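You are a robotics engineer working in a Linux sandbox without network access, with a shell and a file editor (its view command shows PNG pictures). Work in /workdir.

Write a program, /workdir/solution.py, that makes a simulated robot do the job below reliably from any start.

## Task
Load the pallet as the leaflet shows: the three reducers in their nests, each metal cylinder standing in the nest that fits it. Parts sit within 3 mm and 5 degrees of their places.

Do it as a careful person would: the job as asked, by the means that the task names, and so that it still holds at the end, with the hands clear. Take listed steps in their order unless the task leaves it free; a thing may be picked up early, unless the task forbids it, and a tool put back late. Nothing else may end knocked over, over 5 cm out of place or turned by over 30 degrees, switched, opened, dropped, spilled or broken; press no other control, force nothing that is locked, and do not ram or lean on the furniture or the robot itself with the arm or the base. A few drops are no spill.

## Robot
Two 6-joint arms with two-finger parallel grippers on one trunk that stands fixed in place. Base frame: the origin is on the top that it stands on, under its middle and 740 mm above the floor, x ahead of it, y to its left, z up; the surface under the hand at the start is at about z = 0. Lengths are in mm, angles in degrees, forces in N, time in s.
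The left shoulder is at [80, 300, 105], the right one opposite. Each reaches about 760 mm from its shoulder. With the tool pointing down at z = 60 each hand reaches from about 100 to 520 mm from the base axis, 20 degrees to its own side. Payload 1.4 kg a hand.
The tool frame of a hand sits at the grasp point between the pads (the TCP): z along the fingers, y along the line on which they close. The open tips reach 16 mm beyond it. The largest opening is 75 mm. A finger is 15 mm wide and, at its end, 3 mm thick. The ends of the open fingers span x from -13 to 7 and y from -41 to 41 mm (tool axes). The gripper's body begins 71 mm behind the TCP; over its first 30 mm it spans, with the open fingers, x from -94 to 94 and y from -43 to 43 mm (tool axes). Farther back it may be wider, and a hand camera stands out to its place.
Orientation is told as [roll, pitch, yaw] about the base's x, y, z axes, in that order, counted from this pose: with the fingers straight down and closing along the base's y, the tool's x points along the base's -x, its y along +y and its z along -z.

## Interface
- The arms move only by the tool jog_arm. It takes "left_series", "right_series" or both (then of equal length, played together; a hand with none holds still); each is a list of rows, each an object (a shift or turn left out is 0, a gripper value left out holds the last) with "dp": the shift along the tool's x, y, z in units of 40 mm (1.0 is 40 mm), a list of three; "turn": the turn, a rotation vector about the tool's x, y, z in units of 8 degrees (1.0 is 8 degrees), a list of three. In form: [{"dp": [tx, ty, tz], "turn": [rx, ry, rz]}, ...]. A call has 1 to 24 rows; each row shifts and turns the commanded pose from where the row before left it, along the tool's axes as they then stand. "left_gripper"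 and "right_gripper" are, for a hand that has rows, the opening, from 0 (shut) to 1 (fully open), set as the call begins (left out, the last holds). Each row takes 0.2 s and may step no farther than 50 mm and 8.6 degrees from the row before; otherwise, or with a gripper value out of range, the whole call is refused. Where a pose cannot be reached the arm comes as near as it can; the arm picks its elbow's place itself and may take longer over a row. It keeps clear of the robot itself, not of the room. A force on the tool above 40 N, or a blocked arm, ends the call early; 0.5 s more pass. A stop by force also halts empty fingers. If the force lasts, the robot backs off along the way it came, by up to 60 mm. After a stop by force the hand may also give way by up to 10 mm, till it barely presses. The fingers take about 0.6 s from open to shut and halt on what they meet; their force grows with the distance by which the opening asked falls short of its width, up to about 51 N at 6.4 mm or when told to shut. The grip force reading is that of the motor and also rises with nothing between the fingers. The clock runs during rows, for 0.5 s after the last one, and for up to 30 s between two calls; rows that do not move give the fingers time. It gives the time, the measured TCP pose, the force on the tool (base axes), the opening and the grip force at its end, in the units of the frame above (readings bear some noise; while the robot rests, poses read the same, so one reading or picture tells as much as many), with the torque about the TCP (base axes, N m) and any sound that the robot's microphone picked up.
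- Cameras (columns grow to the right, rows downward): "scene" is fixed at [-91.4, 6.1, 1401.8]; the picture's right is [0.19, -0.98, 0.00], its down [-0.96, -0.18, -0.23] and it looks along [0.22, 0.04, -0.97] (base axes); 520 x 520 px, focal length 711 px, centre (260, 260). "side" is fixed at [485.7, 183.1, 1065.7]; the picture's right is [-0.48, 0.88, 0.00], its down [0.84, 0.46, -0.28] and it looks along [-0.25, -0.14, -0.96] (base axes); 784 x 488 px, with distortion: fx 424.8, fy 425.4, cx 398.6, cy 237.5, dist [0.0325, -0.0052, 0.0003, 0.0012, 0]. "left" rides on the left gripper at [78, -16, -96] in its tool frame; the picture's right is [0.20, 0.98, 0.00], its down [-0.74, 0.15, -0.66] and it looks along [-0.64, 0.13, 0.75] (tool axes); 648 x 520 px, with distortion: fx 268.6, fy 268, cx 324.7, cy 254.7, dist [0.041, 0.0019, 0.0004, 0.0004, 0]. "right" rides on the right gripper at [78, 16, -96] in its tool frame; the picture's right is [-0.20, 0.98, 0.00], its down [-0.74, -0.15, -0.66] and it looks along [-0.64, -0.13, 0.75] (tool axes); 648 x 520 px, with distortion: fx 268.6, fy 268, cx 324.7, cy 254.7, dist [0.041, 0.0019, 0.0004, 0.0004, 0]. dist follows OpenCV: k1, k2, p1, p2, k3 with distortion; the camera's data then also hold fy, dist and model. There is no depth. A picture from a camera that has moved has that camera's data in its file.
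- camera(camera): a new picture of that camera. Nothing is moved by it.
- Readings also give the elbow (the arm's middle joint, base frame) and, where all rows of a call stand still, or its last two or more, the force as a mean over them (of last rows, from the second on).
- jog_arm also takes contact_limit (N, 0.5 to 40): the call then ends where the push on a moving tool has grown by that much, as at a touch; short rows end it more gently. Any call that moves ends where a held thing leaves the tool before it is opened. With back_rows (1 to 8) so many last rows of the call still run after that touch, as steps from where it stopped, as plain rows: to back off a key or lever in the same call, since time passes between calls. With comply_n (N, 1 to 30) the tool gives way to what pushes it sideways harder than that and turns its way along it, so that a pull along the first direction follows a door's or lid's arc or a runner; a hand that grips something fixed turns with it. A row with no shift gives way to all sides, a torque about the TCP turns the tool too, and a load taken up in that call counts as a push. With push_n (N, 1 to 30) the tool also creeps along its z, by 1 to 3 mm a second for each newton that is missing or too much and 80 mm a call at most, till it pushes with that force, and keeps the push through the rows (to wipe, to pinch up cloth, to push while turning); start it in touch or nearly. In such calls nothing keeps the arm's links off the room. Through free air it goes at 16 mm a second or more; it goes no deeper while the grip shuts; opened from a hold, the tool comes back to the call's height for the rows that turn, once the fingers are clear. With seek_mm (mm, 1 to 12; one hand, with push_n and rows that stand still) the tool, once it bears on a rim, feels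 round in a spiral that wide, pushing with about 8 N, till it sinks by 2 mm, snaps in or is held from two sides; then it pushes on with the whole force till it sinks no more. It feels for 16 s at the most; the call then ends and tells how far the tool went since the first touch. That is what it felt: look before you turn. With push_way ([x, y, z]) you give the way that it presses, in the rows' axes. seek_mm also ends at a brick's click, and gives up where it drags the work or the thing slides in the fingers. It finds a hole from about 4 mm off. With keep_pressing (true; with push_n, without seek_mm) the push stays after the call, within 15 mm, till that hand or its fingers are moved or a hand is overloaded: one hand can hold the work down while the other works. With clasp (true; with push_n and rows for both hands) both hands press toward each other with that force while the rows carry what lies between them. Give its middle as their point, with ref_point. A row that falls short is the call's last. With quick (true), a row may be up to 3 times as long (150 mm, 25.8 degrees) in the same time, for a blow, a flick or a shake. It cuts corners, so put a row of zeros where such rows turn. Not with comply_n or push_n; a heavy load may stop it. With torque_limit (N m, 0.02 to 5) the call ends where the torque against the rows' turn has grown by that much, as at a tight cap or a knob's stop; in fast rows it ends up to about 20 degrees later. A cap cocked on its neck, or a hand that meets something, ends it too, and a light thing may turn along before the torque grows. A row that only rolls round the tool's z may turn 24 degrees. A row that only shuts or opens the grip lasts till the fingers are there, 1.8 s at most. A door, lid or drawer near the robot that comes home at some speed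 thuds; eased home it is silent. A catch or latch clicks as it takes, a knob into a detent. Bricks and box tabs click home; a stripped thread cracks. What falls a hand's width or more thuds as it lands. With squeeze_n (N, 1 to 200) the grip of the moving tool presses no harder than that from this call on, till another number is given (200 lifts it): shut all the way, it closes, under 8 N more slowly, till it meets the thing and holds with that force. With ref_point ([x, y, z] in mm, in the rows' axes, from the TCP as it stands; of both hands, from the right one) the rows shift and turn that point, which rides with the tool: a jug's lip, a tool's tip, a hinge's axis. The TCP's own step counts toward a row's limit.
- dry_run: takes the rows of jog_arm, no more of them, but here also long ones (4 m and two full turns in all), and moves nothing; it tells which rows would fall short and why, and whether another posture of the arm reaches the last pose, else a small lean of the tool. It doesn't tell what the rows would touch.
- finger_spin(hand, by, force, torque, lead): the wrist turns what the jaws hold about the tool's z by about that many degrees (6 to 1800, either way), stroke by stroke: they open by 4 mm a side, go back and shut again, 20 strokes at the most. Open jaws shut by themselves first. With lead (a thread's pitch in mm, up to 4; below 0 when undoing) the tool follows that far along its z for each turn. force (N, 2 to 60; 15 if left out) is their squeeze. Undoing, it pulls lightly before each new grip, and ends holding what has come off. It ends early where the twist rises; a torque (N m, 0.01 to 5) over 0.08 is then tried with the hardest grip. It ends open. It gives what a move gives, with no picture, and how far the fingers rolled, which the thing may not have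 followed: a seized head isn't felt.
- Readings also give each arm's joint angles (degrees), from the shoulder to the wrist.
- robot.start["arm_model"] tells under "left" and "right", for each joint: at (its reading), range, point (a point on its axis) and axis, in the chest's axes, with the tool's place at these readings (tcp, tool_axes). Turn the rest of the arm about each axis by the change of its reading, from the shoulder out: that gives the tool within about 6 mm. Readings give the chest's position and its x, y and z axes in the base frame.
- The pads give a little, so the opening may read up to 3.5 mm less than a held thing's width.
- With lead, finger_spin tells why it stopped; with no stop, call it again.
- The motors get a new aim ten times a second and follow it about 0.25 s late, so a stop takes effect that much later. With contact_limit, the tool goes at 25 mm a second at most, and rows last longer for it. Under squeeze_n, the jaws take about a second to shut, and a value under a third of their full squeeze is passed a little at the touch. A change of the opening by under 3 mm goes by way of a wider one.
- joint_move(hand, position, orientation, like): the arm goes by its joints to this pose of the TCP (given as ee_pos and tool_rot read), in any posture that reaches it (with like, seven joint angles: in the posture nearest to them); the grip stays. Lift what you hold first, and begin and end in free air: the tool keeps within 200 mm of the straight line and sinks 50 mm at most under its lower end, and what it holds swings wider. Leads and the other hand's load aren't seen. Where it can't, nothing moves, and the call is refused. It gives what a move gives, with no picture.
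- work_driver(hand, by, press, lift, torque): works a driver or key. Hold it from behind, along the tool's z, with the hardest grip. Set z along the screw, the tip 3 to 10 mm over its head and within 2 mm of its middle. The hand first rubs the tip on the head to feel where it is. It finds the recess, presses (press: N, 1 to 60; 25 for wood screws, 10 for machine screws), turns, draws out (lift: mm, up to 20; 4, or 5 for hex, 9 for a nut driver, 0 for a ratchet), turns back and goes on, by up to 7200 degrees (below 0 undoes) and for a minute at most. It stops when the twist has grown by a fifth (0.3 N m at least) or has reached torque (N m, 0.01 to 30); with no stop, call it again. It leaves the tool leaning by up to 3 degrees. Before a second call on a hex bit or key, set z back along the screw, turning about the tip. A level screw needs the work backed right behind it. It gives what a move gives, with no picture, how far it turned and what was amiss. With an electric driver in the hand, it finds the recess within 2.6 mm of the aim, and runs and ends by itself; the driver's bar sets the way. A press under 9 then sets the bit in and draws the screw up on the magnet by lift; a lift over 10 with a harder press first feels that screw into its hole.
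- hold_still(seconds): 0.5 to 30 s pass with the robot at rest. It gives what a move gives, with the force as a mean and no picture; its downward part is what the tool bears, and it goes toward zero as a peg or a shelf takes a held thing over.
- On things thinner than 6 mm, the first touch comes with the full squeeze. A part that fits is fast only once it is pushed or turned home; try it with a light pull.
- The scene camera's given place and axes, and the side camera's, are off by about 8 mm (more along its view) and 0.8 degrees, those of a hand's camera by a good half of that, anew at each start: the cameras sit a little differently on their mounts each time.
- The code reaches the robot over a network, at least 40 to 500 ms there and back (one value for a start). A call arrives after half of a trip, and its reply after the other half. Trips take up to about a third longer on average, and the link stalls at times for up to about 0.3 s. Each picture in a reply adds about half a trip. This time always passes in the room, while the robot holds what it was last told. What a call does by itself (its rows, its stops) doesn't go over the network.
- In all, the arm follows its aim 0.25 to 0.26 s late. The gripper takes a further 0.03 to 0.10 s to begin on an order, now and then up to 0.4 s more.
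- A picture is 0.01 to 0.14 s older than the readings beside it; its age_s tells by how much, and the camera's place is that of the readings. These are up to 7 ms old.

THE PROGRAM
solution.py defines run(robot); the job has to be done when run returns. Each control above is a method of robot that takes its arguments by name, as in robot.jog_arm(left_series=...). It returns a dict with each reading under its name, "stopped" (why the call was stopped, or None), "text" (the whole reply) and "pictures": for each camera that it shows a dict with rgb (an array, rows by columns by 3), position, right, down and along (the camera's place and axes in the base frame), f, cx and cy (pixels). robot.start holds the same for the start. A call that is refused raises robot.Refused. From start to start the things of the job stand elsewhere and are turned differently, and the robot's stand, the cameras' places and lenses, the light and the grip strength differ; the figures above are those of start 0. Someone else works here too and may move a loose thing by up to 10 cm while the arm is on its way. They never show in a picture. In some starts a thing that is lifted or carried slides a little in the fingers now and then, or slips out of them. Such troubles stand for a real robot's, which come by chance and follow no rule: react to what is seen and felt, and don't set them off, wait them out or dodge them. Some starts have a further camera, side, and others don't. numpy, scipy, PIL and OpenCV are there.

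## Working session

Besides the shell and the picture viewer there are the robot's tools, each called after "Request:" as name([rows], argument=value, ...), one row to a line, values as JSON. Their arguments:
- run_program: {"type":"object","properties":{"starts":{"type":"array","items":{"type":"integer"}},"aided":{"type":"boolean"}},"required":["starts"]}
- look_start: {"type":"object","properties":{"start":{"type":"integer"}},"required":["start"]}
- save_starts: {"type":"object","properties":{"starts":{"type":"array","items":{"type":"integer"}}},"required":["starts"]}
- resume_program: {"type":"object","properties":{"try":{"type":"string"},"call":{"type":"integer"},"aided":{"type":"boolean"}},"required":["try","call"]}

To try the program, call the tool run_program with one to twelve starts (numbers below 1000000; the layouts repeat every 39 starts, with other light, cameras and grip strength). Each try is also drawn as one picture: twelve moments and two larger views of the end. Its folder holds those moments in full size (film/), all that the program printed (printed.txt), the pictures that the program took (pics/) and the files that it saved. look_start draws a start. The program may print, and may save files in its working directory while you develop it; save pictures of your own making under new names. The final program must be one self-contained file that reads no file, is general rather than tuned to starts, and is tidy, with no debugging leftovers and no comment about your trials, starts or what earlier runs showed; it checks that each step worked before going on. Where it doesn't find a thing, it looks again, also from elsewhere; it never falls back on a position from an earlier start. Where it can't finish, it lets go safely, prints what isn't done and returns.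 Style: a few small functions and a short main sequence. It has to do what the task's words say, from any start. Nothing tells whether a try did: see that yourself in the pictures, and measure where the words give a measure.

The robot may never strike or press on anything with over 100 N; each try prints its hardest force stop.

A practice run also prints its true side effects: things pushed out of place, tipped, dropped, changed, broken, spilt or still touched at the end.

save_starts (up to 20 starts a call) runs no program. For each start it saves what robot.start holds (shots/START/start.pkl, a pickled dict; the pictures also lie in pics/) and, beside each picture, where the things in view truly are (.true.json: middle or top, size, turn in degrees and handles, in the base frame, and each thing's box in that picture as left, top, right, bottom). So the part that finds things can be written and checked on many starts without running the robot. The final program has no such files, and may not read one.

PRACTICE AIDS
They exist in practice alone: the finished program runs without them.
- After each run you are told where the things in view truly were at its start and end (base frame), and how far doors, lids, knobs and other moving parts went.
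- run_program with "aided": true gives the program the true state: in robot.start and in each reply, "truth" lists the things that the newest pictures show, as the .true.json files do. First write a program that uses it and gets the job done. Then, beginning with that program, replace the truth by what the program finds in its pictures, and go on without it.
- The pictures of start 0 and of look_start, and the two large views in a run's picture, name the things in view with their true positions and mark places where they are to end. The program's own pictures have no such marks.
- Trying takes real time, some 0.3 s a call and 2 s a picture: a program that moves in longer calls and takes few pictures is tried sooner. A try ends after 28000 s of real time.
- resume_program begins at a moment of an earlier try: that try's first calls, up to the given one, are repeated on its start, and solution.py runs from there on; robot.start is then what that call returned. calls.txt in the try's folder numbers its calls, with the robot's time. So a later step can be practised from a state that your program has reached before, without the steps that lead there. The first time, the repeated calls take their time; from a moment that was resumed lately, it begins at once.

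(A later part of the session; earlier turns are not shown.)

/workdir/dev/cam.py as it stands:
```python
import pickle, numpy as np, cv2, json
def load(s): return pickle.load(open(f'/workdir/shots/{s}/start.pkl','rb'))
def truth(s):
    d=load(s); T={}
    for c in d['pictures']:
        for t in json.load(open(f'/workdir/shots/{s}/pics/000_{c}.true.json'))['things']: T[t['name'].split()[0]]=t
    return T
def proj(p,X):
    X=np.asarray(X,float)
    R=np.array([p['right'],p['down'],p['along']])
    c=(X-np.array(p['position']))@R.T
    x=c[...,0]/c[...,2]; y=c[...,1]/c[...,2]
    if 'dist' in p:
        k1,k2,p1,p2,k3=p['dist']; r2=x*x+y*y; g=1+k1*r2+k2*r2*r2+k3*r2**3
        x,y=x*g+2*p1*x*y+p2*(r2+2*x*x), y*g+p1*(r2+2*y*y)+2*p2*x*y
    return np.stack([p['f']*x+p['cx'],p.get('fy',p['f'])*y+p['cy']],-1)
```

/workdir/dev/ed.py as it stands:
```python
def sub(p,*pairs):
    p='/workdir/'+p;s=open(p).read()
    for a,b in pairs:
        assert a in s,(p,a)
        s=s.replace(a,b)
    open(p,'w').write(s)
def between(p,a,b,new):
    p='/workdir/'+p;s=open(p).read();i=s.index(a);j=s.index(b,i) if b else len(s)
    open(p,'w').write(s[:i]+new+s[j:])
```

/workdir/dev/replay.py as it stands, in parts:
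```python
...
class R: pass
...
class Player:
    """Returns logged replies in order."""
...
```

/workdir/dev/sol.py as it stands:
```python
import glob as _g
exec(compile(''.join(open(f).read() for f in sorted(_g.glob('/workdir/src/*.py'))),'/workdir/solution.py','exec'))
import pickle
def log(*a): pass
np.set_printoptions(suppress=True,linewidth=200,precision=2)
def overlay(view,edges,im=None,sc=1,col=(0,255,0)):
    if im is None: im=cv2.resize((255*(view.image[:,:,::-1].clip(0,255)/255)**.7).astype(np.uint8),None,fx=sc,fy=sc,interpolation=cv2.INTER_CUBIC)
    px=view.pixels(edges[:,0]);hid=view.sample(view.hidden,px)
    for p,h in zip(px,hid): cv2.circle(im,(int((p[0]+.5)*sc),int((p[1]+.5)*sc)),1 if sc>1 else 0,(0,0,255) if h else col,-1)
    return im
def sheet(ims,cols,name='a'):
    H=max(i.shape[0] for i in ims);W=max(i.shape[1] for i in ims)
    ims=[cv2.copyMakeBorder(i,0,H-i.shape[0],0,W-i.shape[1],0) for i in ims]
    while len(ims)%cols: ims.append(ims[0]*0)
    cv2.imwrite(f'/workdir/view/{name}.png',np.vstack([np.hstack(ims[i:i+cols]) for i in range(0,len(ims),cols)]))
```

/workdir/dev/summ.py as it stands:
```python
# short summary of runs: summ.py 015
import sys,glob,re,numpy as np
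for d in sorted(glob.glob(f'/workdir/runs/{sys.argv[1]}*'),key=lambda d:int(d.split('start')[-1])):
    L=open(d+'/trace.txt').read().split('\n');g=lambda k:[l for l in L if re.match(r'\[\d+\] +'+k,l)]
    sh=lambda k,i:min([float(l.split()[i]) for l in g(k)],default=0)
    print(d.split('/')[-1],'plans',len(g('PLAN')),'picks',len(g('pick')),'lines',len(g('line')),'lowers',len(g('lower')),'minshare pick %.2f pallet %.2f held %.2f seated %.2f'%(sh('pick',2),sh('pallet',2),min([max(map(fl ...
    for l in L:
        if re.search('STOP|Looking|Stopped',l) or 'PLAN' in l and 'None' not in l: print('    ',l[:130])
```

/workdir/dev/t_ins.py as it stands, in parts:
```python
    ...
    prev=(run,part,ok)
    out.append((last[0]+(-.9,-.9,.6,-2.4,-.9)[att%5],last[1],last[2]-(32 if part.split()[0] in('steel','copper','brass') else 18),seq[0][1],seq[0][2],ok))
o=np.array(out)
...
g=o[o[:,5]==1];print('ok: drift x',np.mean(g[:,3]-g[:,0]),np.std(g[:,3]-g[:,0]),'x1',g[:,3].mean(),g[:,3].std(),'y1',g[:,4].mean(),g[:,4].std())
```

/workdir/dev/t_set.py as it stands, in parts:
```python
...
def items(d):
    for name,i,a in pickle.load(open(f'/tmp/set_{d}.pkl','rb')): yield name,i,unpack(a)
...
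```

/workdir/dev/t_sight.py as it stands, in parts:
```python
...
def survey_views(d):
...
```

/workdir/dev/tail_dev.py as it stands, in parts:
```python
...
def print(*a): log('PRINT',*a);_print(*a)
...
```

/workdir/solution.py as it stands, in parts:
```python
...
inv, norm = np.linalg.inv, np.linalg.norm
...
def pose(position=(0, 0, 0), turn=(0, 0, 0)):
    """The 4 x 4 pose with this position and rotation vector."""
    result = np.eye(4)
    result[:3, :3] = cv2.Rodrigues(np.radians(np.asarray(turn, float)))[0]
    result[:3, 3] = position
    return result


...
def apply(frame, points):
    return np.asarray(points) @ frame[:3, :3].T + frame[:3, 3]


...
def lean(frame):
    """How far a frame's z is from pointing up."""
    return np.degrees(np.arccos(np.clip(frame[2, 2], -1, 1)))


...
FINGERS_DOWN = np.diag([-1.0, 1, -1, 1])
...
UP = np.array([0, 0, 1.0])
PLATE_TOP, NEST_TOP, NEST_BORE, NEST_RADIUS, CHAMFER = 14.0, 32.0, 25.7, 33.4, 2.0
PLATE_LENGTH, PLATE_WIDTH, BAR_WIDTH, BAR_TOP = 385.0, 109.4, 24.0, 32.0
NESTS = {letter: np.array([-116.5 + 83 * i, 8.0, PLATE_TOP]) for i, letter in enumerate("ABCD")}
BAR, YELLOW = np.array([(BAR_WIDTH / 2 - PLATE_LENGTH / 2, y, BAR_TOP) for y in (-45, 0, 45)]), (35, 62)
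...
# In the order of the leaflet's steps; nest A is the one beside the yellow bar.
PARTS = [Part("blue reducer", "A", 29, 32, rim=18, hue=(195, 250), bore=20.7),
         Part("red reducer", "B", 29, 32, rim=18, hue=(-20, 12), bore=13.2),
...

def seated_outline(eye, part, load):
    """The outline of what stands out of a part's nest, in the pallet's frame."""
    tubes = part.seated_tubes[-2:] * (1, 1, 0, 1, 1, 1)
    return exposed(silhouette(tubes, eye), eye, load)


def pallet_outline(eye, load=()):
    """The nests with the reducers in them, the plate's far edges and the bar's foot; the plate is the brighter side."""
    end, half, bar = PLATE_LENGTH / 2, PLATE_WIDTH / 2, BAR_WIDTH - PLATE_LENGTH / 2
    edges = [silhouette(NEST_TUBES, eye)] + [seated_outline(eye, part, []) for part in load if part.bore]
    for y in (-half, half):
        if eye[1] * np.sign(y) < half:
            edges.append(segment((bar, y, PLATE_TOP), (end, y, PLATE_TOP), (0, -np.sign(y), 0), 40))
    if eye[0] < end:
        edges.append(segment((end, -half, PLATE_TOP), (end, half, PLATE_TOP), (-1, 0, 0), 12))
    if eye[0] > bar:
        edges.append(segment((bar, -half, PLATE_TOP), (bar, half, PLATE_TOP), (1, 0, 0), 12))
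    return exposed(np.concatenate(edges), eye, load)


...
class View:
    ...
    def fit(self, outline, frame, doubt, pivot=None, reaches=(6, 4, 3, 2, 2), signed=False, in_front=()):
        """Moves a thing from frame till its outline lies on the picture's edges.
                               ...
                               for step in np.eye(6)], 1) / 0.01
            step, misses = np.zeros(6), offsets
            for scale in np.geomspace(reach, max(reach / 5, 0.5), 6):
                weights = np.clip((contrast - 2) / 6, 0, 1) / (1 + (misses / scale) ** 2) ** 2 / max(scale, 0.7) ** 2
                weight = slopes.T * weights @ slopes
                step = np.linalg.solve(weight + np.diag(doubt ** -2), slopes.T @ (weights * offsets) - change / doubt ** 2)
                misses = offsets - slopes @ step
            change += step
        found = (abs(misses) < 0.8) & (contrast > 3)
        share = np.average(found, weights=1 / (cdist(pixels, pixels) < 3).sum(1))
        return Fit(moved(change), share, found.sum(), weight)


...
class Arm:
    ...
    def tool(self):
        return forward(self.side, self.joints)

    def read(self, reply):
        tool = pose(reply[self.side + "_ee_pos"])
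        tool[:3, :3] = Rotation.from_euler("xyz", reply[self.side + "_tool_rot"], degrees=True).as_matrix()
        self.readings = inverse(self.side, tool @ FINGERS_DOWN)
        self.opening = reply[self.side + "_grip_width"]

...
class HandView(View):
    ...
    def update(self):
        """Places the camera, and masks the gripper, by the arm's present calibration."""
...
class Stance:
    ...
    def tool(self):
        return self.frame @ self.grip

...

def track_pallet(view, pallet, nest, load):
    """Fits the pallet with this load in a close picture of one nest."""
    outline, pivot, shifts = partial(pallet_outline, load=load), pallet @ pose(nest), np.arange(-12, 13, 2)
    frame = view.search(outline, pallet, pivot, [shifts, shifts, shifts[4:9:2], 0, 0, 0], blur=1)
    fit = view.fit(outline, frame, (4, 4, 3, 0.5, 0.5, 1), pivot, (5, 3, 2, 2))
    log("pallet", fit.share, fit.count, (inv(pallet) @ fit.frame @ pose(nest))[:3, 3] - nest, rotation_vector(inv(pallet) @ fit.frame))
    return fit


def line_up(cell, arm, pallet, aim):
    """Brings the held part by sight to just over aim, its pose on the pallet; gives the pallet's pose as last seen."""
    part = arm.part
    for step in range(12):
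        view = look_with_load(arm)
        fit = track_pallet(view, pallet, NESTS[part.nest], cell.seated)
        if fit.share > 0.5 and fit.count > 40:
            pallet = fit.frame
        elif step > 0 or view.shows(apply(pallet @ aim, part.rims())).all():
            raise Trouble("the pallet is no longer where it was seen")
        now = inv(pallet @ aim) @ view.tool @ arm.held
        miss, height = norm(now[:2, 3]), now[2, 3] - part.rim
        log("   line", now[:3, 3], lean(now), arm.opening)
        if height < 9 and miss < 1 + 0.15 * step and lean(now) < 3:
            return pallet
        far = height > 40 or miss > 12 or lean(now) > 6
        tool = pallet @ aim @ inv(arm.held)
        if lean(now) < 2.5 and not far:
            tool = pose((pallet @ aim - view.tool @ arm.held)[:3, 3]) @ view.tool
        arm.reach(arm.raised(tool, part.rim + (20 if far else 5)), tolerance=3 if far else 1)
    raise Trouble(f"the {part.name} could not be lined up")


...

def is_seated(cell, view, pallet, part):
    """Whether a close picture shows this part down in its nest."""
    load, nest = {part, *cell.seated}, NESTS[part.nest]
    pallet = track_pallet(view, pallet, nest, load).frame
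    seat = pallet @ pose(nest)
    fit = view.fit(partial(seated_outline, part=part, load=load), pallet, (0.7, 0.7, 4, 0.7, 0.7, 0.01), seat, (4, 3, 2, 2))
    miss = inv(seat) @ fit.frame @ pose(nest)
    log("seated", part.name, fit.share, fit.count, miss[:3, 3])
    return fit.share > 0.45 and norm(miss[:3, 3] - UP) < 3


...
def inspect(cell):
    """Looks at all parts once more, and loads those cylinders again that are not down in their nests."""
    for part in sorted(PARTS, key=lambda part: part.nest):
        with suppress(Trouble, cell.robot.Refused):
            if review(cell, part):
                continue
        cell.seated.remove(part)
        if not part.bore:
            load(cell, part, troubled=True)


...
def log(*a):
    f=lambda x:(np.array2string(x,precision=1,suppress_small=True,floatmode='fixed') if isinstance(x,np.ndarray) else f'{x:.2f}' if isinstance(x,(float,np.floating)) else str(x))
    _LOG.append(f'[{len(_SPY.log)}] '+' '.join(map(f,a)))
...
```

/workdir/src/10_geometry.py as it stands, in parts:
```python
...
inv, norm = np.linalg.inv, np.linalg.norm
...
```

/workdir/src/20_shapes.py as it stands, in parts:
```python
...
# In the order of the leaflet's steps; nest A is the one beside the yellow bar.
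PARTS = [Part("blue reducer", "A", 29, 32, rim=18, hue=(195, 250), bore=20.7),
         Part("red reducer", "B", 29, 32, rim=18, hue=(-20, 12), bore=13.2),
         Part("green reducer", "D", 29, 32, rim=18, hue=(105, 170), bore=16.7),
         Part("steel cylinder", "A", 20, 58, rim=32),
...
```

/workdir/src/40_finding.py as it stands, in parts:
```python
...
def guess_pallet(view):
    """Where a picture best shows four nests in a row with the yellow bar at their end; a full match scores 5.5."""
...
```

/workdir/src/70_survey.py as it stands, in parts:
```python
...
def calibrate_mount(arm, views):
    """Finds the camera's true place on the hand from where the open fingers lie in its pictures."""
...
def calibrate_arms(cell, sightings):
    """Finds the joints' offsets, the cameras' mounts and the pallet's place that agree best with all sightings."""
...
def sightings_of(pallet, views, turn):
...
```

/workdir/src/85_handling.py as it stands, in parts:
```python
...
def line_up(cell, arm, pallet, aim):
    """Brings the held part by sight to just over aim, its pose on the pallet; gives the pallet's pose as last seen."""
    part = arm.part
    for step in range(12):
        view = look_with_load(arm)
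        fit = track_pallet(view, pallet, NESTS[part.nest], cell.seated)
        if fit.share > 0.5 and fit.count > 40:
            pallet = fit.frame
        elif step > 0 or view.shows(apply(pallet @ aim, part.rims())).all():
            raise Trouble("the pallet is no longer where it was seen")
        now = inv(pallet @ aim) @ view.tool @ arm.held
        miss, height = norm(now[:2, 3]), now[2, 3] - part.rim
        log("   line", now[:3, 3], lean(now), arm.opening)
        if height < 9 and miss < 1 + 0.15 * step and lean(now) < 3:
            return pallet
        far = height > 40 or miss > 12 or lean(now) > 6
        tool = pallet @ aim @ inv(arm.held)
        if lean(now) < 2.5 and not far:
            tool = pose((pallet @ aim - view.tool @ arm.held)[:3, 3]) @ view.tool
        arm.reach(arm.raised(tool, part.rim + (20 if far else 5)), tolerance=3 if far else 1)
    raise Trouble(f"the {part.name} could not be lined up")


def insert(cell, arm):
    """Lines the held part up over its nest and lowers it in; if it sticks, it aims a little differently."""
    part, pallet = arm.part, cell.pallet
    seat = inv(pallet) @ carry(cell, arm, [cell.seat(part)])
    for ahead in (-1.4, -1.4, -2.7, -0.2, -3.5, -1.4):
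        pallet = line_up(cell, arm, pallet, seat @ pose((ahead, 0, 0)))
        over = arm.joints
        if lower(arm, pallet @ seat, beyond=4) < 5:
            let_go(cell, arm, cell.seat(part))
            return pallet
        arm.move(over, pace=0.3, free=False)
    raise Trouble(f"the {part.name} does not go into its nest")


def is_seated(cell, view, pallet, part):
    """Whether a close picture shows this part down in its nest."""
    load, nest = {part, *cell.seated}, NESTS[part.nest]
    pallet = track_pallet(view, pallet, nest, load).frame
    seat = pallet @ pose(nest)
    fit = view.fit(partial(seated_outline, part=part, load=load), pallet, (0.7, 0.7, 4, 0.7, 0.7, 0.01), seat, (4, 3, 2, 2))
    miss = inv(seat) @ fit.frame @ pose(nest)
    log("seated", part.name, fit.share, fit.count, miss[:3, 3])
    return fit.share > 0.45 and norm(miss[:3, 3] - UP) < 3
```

```bash
cd /workdir; python3 dev/summ.py 022 | cut -c1-130; cd dev; python3 -c "
from cam import truth
for s in (0,1,2):
    t=truth(s);print({k:(v.get('size'),) for k,v in t.items()})
print(truth(0)['loading'])
"; ls; cat t_share.py | head -30
```

```text
022_start42 plans 8 picks 26 lines 29 lowers 17 minshare pick 0.61 pallet 0.70 held 0.74 seated 0.68
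     [349] STOP 447.10 stopped in row 9 (left hand): the held thing left the tool; the commanded pose is now the measured one
     [350] PRINT Looking again: the aluminium cylinder slipped out of the fingers.
022_start43 plans 7 picks 26 lines 30 lowers 17 minshare pick 0.59 pallet 0.75 held 0.66 seated 0.70
022_start44 plans 7 picks 22 lines 26 lowers 17 minshare pick 0.63 pallet 0.72 held 0.70 seated 0.68
022_start45 plans 9 picks 28 lines 33 lowers 24 minshare pick 0.69 pallet 0.84 held 0.55 seated 0.78
     [166] STOP 272.00 stopped in row 9 (left hand): the held thing left the tool; the commanded pose is now the measured one
     [167] PRINT Looking again: the green reducer slipped out of the fingers.
     [313] PLAN copper cylinder right 4.64 4.00 [ 280.0 -130.0    0.0    0.0]
022_start46 plans 12 picks 40 lines 28 lowers 22 minshare pick 0.12 pallet 0.71 held 0.66 seated 0.64
     [79] PRINT Looking again: the blue reducer is no longer where it was seen.
     [135] STOP 206.00 stopped in row 6 (left hand): the held thing left the tool; the commanded pose is now the measured one
     [136] PRINT Looking again: the blue reducer slipped out of the fingers.
     [207] PLAN blue reducer left 16.47 -132.00 [433.1 166.2  32.2  97.4]
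     [329] PRINT Looking again: the fingers did not get around the blue reducer.
     [485] PLAN blue reducer left 9.78 52.00 [380.0 170.0   0.0   0.0]
022_start47 plans 8 picks 26 lines 31 lowers 18 minshare pick 0.82 pallet 0.83 held 0.71 seated 0.80
     [278] STOP 369.00 stopped in row 7 (right hand): the held thing left the tool; the commanded pose is now the measured one
     [279] PRINT Looking again: the aluminium cylinder slipped out of the fingers.
022_start48 plans 7 picks 22 lines 27 lowers 17 minshare pick 0.65 pallet 0.59 held 0.69 seated 0.65
022_start49 plans 11 picks 34 lines 37 lowers 23 minshare pick 0.15 pallet 0.77 held 0.39 seated 0.67
     [402] PLAN steel cylinder right 3.05 18.00 [360.0 -70.0   0.0   0.0]
     [464] PRINT Looking again: the steel cylinder is no longer where it was seen.
     [662] PRINT Looking again: the brass cylinder slipped out of the fingers.
     [760] PLAN brass cylinder left 8.42 116.00 [380.0  10.0   0.0   0.0]
022_start50 plans 8 picks 23 lines 27 lowers 17 minshare pick 0.08 pallet 0.66 held 0.73 seated 0.74
     [199] PRINT Looking again: the green reducer is no longer where it was seen.
022_start51 plans 7 picks 23 lines 33 lowers 17 minshare pick 0.45 pallet 0.79 held 0.57 seated 0.81
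022_start52 plans 7 picks 25 lines 32 lowers 23 minshare pick 0.52 pallet 0.75 held 0.69 seated 0.79
022_start53 plans 7 picks 21 lines 28 lowers 23 minshare pick 0.80 pallet 0.78 held 0.69 seated 0.89
{'loading': ([385.0, 110.0, 32.0],), 'blue': ([58.0, 58.0, 32.0],), 'red': ([58.0, 58.0, 32.0],), 'green': ([58.0, 58.0, 32.0],), 'steel': ([40.0, 40.0, 58.0],), 'copper': ([25.0, 25.0, 75.0],), 'aluminium': ([50.0, 50.0, 70.0],), 'brass': ([32.0, 32.0, 65.0],), 'leaflet': ([420.0, 193.0, 265.0],)}
{'loading': ([385.0, 110.0, 32.0],), 'blue': ([58.0, 58.0, 32.0],), 'red': ([58.0, 58.0, 32.0],), 'green': ([58.0, 58.0, 32.0],), 'steel': ([40.0, 40.0, 58.0],), 'copper': ([25.0, 25.0, 75.0],), 'aluminium': ([50.0, 50.0, 70.0],), 'brass': ([32.0, 32.0, 65.0],), 'leaflet': ([420.0, 193.0, 265.0],)}
{'loading': ([385.0, 110.0, 32.0],), 'blue': ([58.0, 58.0, 32.0],), 'red': ([58.0, 58.0, 32.0],), 'green': ([58.0, 58.0, 32.0],), 'steel': ([40.0, 40.0, 58.0],), 'copper': ([25.0, 25.0, 75.0],), 'aluminium': ([50.0, 50.0, 70.0],), 'brass': ([32.0, 32.0, 65.0],), 'leaflet': ([420.0, 193.0, 265.0],), 'belt': ([58.0, 58.0, 20.0],)}
{'name': 'loading pallet', 'centre': [266.0, 174.0, 16.0], 'size': [385.0, 110.0, 32.0], 'yaw': -101.0, 'tilt': 0, 'foot_top_z': [0.0, 32.0], 'box': [364, 219, 493, 333]}
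arm.py
build.sh
cal1.pkl
cal1.py
cal2.py
cal3.py
cam.py
ed.py
exp2.py
exp3.py
exp_base.py
fing.py
fr.py
geo.py
geo2.py
ik.py
kin.py
leaf.py
m.py
mont.py
parts.py
replay.py
sol.py
summ.py
t_a.py
t_bar.py
t_bias.py
t_cal.py
t_cal2.py
t_cal3.py
t_cases.py
t_collect.py
t_cover.py
t_crop.py
t_flip.py
t_force.py
t_ins.py
t_joint.py
t_loc.py
t_loc2.py
t_loc3.py
t_loc4.py
t_loc5.py
t_loc6.py
t_loc7.py
t_loc8.py
t_lying.py
t_lying2.py
t_map.py
t_map2.py
t_mask.py
t_moves.py
t_one.py
t_pallet.py
t_parts.py
t_pic.py
t_plan.py
t_reach.py
t_set.py
t_share.py
t_sight.py
t_surv.py
t_true.py
tail_dev.py
tail_dry.py
tail_survey.py
tri.py
walls.py
# replays a run with its own code, and records both kinds of share
from replay import *
import sys,collections
d=sys.argv[1]
src=open(sorted(glob.glob(f'/workdir/runs/{d}*'))[-1]+'/solution.py').read().split('\nimport pickle\n')[0]
src=src.replace("        return Fit(moved(change), found.mean()","        REC(found.mean(),np.average(found, weights=1 / (cdist(pixels, pixels) < 3).sum(1)))\n        return Fit(moved(change), found.mean()")
S=collections.defaultdict(list)
def REC(a,b):
    f=sys._getframe(2);n=f.f_code.co_name
    S[n].append((a,b))
G={'log':lambda*a:None,'__name__':'__main__','REC':REC};exec(src,G)
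try:G['run'](Player(d))
except AssertionError as e:print('diverged',e)
for n,v in S.items():
    v=np.array(v);print(d,n,len(v),np.percentile(v[:,0],[0,10,50]),np.percentile(v[:,1],[0,10,50]))
```

```bash
cd /workdir/dev && cat > t_scale.py <<'EOF'
from t_sight import *
for d in sys.argv[1:]:
    cell,fixed,views=survey_views(d)
    cell.pallet=max((guess_pallet(v) for v in fixed),key=lambda g:g[0])[1]
    for arm in cell.arms: calibrate_mount(arm,[v for v in views[:16] if v.arm is arm])
    S=sightings_of(cell.pallet,views,9);M=[a.mount for a in cell.arms];P=cell.pallet;out=[]
    for s in (0.976,0.988,1,1.012):
        for a,m in zip(cell.arms,M):a.mount=m
        cell.pallet=P;T=[]
        for v,seen,w in S:
            seen=seen.copy();seen[:3,3]*=s;T.append((v,seen,w))
        r=calibrate_arms(cell,T);out.append(np.log1p((r/2)**2).sum()*4)
    print(d,len(S),np.round(out,1),flush=True)
EOF
OMP_NUM_THREADS=1 python3 t_scale.py 022_start43 022_start44 022_start47 022_start50 022_start51 022_start53; python3 t_ins.py 2>/dev/null; cd ..; python3 dev/t_ins.py 022 | cut -c1-150 | head -14
```

```text
022_start43 9 [30.4 29.4 37.7 50.2]
022_start44 8 [16.4 14.7 20.5 30.8]
022_start47 8 [32.1 28.1 30.1 37.5]
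022_start50 9 [23.1 16.9 22.6 37.9]
022_start51 11 [28.  23.1 26.7 37.3]
022_start53 10 [35.7 27.  29.9 40.9]
0 insertions; failed 0

88 insertions; failed 4
022_start45 alumi BAD [-0.2, 0.6, 26.0] (-4,1,20) (4,0,16) (10,-1,8)
022_start46 blue  OK  [0.6, -0.1, 24.6] (-0,-0,16) (-1,-0,5) (-1,0,3)
022_start47 green OK  [-0.5, 0.2, 23.5] (-2,-0,15) (-1,-0,4) (-1,-1,3)
022_start49 alumi BAD [0.9, 0.5, 23.9] (-1,1,9) (1,1,8)
022_start52 alumi BAD [1.1, -0.5, 23.5] (2,-0,20) (1,0,19) (2,-0,19) (2,0,19) (2,0,19) (2,-0,19)
022_start53 steel BAD [1.3, 0.3, 37.3] (3,2,33) (4,2,33) (4,3,33) (4,2,32) (4,2,32) (4,2,32)

x [-2.4,-1.8):0/8 [-1.8,-1.4):0/13 [-1.4,-0.9):1/17 [-0.9,-0.3):0/26 [-0.3,0.1):1/15 [0.1,0.5):2/9
y [-1.2,-0.8):0/6 [-0.8,-0.4):1/13 [-0.4,0.1):0/23 [0.1,0.5):1/21 [0.5,1.0):2/16 [1.0,1.8):0/9
h [0.8,3.7):0/9 [3.7,4.4):0/12 [4.4,5.0):0/20 [5.0,5.5):1/21 [5.5,6.0):2/16 [6.0,8.0):1/10
x1 [-4.2,-1.9):1/8 [-1.9,-1.6):0/12 [-1.6,-1.1):0/20 [-1.1,-0.7):1/26 [-0.7,-0.4):0/10 [-0.4,3.3):2/12
y1 [-1.5,-0.7):0/8 [-0.7,-0.4):1/13 [-0.4,-0.1):0/23 [-0.1,0.5):0/21 [0.5,0.8):1/12 [0.8,1.7):2/11
ok: drift x -0.21666666666666665 0.903147055121481 x1 -1.1202380952380953 0.629394978172493 y1 -0.009523809523809513 0.5977376091840855
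```

```bash
cd /workdir/dev && cat > t_aim.py <<'EOF'
# replays a run with its own code; at every line-up also fits the pallet with a smaller model and tells how the miss changes
from replay import *
import sys
def new(src):
    return (src.replace("14.0, 32.0, 25.7, 33.4, 2.0","14.0, 32.0, 25.4, 33.0, 2.0").replace("385.0, 109.4, 24.0, 32.0","380.4, 108.1, 23.7, 32.0").replace("-116.5 + 83 * i, 8.0","-115.1 + 82 * i, 7.9"))
for d in sys.argv[1:]:
    src=open(sorted(glob.glob(f'/workdir/runs/{d}*'))[-1]+'/solution.py').read().split('\nimport pickle\n')[0]
    N={'log':lambda*a:None,'__name__':'__main__'};exec(new(src),N)
    src=src.replace("        if height < 9 and miss < 1 + 0.15 * step and lean(now) < 3:\n","        if height < 9 and miss < 1 + 0.15 * step and lean(now) < 3:\n            REC(cell,view,pallet,aim,part,arm,fit)\n")
    src=src.replace("    return fit.share > 0.45 and norm","    REC2(cell,view,pallet,part,miss,fit)\n    return fit.share > 0.45 and norm")
    def conv(ps): return [q for q in N['PARTS'] if q.name in [p.name for p in ps]]
    def REC(cell,view,pallet,aim,part,arm,fit):
        p0=pallet@pose(NESTS[part.nest]-N['NESTS'][part.nest])
        f=N['track_pallet'](view,p0,N['NESTS'][part.nest],conv(cell.seated))
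        old=pallet@pose(NESTS[part.nest]);nw=f.frame@pose(N['NESTS'][part.nest]);R=(pallet@aim)[:3,:3]
        print(d,part.name[:4],'tilt %.0f'%lean(view.tool@FINGERS_DOWN),'new-old',R.T@(nw-old)[:3,3],'share %.2f %.2f'%(fit.share,f.share))
    Z=[]
    def REC2(cell,view,pallet,part,miss,fit):
        p0=pallet@pose(NESTS[part.nest]-N['NESTS'][part.nest]);q=conv([part])[0];load={q,*conv(cell.seated)};nest=N['NESTS'][part.nest]
        p=N['track_pallet'](view,p0,nest,load).frame;seat=p@pose(nest)
        f=view.fit(N['partial'](N['seated_outline'],part=q,load=load),p,(0.7,0.7,4,0.7,0.7,0.01),seat,(4,3,2,2))
        Z.append((bool(part.bore),miss[2,3],(inv(seat)@f.frame@pose(nest))[2,3],fit.share,f.share))
    G={'log':lambda*a:None,'__name__':'__main__','REC':REC,'REC2':REC2};exec(src,G)
    try:G['run'](Player(d))
    except AssertionError as e:print('diverged',e)
    Z=np.array(Z);print('seated z old,new, share old,new: reducers',Z[Z[:,0]==1,1:].mean(0),'cylinders',Z[Z[:,0]==0,1:].mean(0))
EOF
(OMP_NUM_THREADS=1 python3 t_aim.py 022_start43 > /tmp/a1 2>&1 &  OMP_NUM_THREADS=1 python3 t_aim.py 022_start53 > /tmp/a2 2>&1; wait); cat /tmp/a1 /tmp/a2 | cut -c1-160
```

```text
022_start43 blue tilt 18 new-old [-1.38 -0.13  1.5 ] share 0.83 0.82
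022_start43 red  tilt 18 new-old [-1.16 -0.16  1.16] share 0.90 0.93
022_start43 gree tilt 18 new-old [-1.34 -0.2   1.41] share 0.89 0.89
022_start43 stee tilt 17 new-old [-1.24  0.18  1.78] share 0.92 0.84
022_start43 copp tilt 18 new-old [-1.22  0.15  1.77] share 0.97 0.84
022_start43 alum tilt 16 new-old [-1.26  0.15  1.75] share 0.96 0.89
022_start43 bras tilt 39 new-old [-1.47 -0.2   1.11] share 0.76 0.67
The pallet is loaded.
seated z old,new, share old,new: reducers [ 0.14 -0.49  0.88  0.82] cylinders [1.14 0.29 0.86 0.89]
022_start53 blue tilt 18 new-old [-1.19 -0.15  1.4 ] share 0.91 0.90
022_start53 red  tilt 19 new-old [-1.   -0.12  0.98] share 0.91 0.82
022_start53 gree tilt 19 new-old [-1.24 -0.16  1.44] share 0.91 0.91
022_start53 stee tilt 17 new-old [-1.03 -0.11  1.59] share 0.94 0.91
022_start53 stee tilt 17 new-old [-1.1  -0.17  1.79] share 0.96 0.89
022_start53 copp tilt 19 new-old [-1.31  0.23  1.99] share 0.89 0.85
022_start53 alum tilt 18 new-old [-1.35  0.21  1.69] share 0.84 0.82
022_start53 bras tilt 18 new-old [-1.37  0.24  1.74] share 0.90 0.85
The pallet is loaded.
seated z old,new, share old,new: reducers [ 0.21 -0.75  0.95  0.97] cylinders [1.59 0.36 0.95 0.95]
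```

```bash
cd /workdir/dev && cat > t_dims_collect.py <<'EOF'
from replay import *
import sys
for d in sys.argv[1:]:
    src=open(sorted(glob.glob(f'/workdir/runs/{d}*'))[-1]+'/solution.py').read().split('\nimport pickle\n')[0]
    src=src.replace('    log("pallet", fit.share','    REC(view,fit,nest,load)\n    log("pallet", fit.share');O=[]
    def REC(view,fit,nest,load):
        O.append((dict(image=view.image.astype(np.float16),hidden=view.hidden.copy(),pose=view.pose,focal=view.focal,centre=view.centre),fit.frame,np.array(nest),[p.name for p in load],fit.share,sys._getframe(2).f_code.co_name))
    G={'log':lambda*a:None,'__name__':'__main__','REC':REC};exec(src,G)
    try:G['run'](Player(d))
    except AssertionError as e:print('diverged',e)
    pickle.dump([o for i,o in enumerate(O) if o[5]=='is_seated' or i%3==0],open(f'/tmp/dims_{d}.pkl','wb'))
EOF
cat > t_dims.py <<'EOF'
from replay import *
import sys,re
from multiprocessing import Pool
D=[o for f in sorted(glob.glob('/tmp/dims_*.pkl')) for o in pickle.load(open(f,'rb'))]
SRC=open('/workdir/solution.py').read().split('\nimport pickle\n')[0]
SRC=SRC.replace("found = (abs(misses) < 0.8) & (contrast > 3)","found = np.exp(-(misses/0.6)**2) * (contrast > 3)")
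P=dict(top=32,bore=25.4,ro=33.0,ch=2.0,L=380.4,W=108.1,bar=23.7,x0=-115.1,y=7.9,h=32,rim=18,rr=29)
def score(p):
    s=SRC.replace("14.0, 32.0, 25.7, 33.4, 2.0",f"14.0, {p['top']}, {p['bore']}, {p['ro']}, {p['ch']}").replace("385.0, 109.4, 24.0, 32.0",f"{p['L']}, {p['W']}, {p['bar']}, 32.0").replace("-116.5 + 83 * i, 8.0",f"{p['x0']} + 82 * i, {p['y']}").replace("29, 32, rim=18",f"{p['rr']}, {p['h']}, rim={p['rim']}")
    G={'log':lambda*a:None,'__name__':'__main__'};exec(s,G);out=[]
    for v,frame,nest,load,share,_ in D:
        view=G['View'].__new__(G['View']);view.__dict__.update(v);view.image=v['image'].astype(np.float32)
        e=view.eye;f=frame.copy();f[:3,3]=e+(apply(frame,14*UP)-e)*0.988-14*frame[:3,2]
        ol=partial(G['pallet_outline'],load=[q for q in G['PARTS'] if q.name in load])
        out.append(view.fit(ol,f,(4,4,3,.5,.5,1),f@pose(nest),(3,2,2)).share)
    return np.mean(out)
if __name__=='__main__':
    print(len(D))
    with Pool(2) as pool:
        for rnd,step in enumerate((.5,.3)):
            for k in ('top','ro','bore','h','rr','W','y','x0','L','bar','ch'):
                xs=P[k]+step*np.array([-1.5,-.5,.5,1.5]);ys=pool.map(score,[{**P,k:x} for x in xs])
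                a,b,c=np.polyfit(xs-P[k],ys,2);d=np.clip(-b/2/a,-2*step,2*step) if a<0 else (xs-P[k])[np.argmax(ys)]
                P[k]=round(P[k]+d,2)
            print(P,score(P),flush=True)
EOF
(OMP_NUM_THREADS=1 python3 t_dims_collect.py 022_start43 022_start44 > /tmp/a1 2>&1 &  OMP_NUM_THREADS=1 python3 t_dims_collect.py 022_start53 022_start48 > /tmp/a2 2>&1; wait); cat /tmp/a1 /tmp/a2; OMP_NUM_THREADS=1 timeout 420 python3 t_dims.py
```

```text
The pallet is loaded.
The pallet is loaded.
The pallet is loaded.
The pallet is loaded.
92
{'top': np.float64(31.87), 'bore': np.float64(25.38), 'ro': np.float64(32.89), 'ch': np.float64(2.15), 'L': np.float64(381.4), 'W': np.float64(108.97), 'bar': np.float64(23.88), 'x0': np.float64(-115.85), 'y': np.float64(8.03), 'h': np.float64(31.25), 'rim': 18, 'rr': np.float64(28.79)} 0.793597077537216
{'top': np.float64(32.32), 'bore': np.float64(25.55), 'ro': np.float64(32.82), 'ch': np.float64(2.1), 'L': np.float64(382.0), 'W': np.float64(108.9), 'bar': np.float64(23.65), 'x0': np.float64(-116.22), 'y': np.float64(8.09), 'h': np.float64(31.35), 'rim': 18, 'rr': np.float64(28.84)} 0.8253640872980913
```

```bash
cd /workdir && cat > /tmp/e.py <<'EOF'
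import sys;sys.path.insert(0,'dev')
from ed import *
sub('src/20_shapes.py',
 ("14.0, 32.0, 25.7, 33.4, 2.0","14.0, 32.0, 25.5, 32.9, 2.0"),("385.0, 109.4, 24.0, 32.0","382.0, 109.0, 23.7, 32.0"),("-116.5 + 83 * i, 8.0","-116.0 + 82 * i, 8.0"),
 ('"A", 29, 32, rim=18, hue=(195, 250), bore=20.7','"A", 29, 31.5, rim=18, hue=(195, 250), bore=20.5'),
 ('"B", 29, 32, rim=18, hue=(-20, 12), bore=13.2','"B", 29, 31.5, rim=18, hue=(-20, 12), bore=13.0'),
 ('"D", 29, 32, rim=18, hue=(105, 170), bore=16.7','"D", 29, 31.5, rim=18, hue=(105, 170), bore=16.5'))
sub('src/85_handling.py',
 ("(-1.4, -1.4, -2.7, -0.2, -3.5, -1.4)","(0, 0, -1.3, 1.3, -2, 0)"),
 ("if height < 9 and miss","if height < 8 and miss"),("(20 if far else 5)","(19 if far else 4)"),
 ("beyond=4) < 5:","beyond=5) < 4:"),("norm(miss[:3, 3] - UP) < 3","norm(miss[:3, 3]) < 3"))
EOF
python3 /tmp/e.py && sh dev/build.sh && python3 -c "import solution"; sed -i 's/(-.9,-.9,.6,-2.4,-.9)\[att%5\]/(0,0,-1.3,1.3,-2,0)[att%6]/' dev/t_ins.py; awk -F'[][]' '$2>=135 && $2<=520' runs/022_start46/trace.txt | cut -c1-120 | head -80
```

```text
[135] STOP 206.00 stopped in row 6 (left hand): the held thing left the tool; the commanded pose is now the measured one
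[136] PRINT Looking again: the blue reducer slipped out of the fingers.
[146] pallet 0.97 448 [-2.0 -1.1  2.2] [-0.2 -0.2 -0.2]
[146] pallet 0.96 441 [-0.6 -0.0  2.3] [-0.1 -0.4 -0.1]
[161] locate blue reducer 0.76 [309.9 274.5  32.8] [-0.0  0.0 -1.0]
[207] PLAN blue reducer left 16.47 -132.00 [433.1 166.2  32.2  97.4]
[212] spot 0.51 [0.0 0.0 0.0]
[212] pick 0.79 [308.8 271.6  35.6] 176.03
[212]     miss [ -0.4  -2.5 109.6]
[214] pick 0.85 [309.3 274.3  35.1] 176.33
[214]     miss [-2.1 -0.6 46.2]
[217] pick 0.69 [308.6 273.9  34.7] 176.33
[217]     miss [ 2.1  0.7 -0.1]
[218] grip 48.30 58
[224] held 0.88 0.89 [1.6 1.2 1.6] [-0.1 -2.5 -0.0]
[226] held 0.88 0.88 [-0.3  0.1  0.0] [ 0.0 -0.3 -0.0]
[228]    lower 1.54 [ 2.0  3.4 -2.1]
[229]    lower -14 [ 0.3  4.2 -1.0]
[245] locate blue reducer 0.59 [438.2 155.4  24.9] [0.3 0.9 0.2]
[293] PLAN blue reducer left 26.07 39.00 None
[297] spot 0.54 [-6.0  0.0  0.0]
[297] pick 0.95 [432.4 153.5  21.9] 78.63
[297]     miss [ 14.4  31.2 118.6]
[299] pick 0.92 [432.7 153.7  22.8] 78.02
[299]     miss [ 0.9 -1.9 42.1]
[305] pick 0.86 [433.3 152.6  22.5] 78.02
[305]     miss [-0.8  1.3  6.8]
[309] pick 0.85 [433.0 152.4  21.3] 78.02
[309]     miss [-1.8  2.2  6.3]
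[313] pick 0.84 [432.9 151.9  21.3] 78.02
[313]     miss [-1.3  2.3  5.0]
[317] pick 0.78 [432.3 152.8  21.3] 78.02
[317]     miss [-2.5  7.1  2.1]
[321] pick 0.74 [432.3 153.4  21.3] 78.02
[321]     miss [-2.8  6.1  1.3]
[325] pick 0.31 [424.8 154.4  20.3] 78.02
[325]     miss [-5.5  7.0  5.2]
[329] PRINT Looking again: the fingers did not get around the blue reducer.
[341] pallet 0.97 404 [0.3 0.9 2.2] [-0.2 -0.3  0.0]
[341] pallet 0.96 402 [1.0 0.6 1.5] [-0.4 -0.6  0.1]
[356] locate blue reducer 0.59 [428.5 158.8  24.4] [0.2 1.0 0.2]
[485] PLAN blue reducer left 9.78 52.00 [380.0 170.0   0.0   0.0]
[490] spot 0.50 [-4.0 -2.0  0.0]
[490] pick 0.99 [425.0 157.3  22.1] 79.31
[490]     miss [  0.1   4.2 116.9]
[492] pick 0.95 [425.8 157.7  22.7] 77.98
[492]     miss [-1.3 -1.8 45.1]
[495] pick 0.82 [425.9 156.1  22.2] 77.98
[495]     miss [1.0 0.4 1.1]
[496] grip 56.70 58
[505] held 0.89 0.44 [ 0.3  1.4 -1.0] [ 0.4 -1.2  0.0]
[508] held 0.84 0.81 [-0.1  0.0  0.1] [ 0.2 -0.2  0.0]
[510]    lower 0.62 [1.4 0.8 1.4]
[511]    lower -14 [11.2  6.0  0.5]
```

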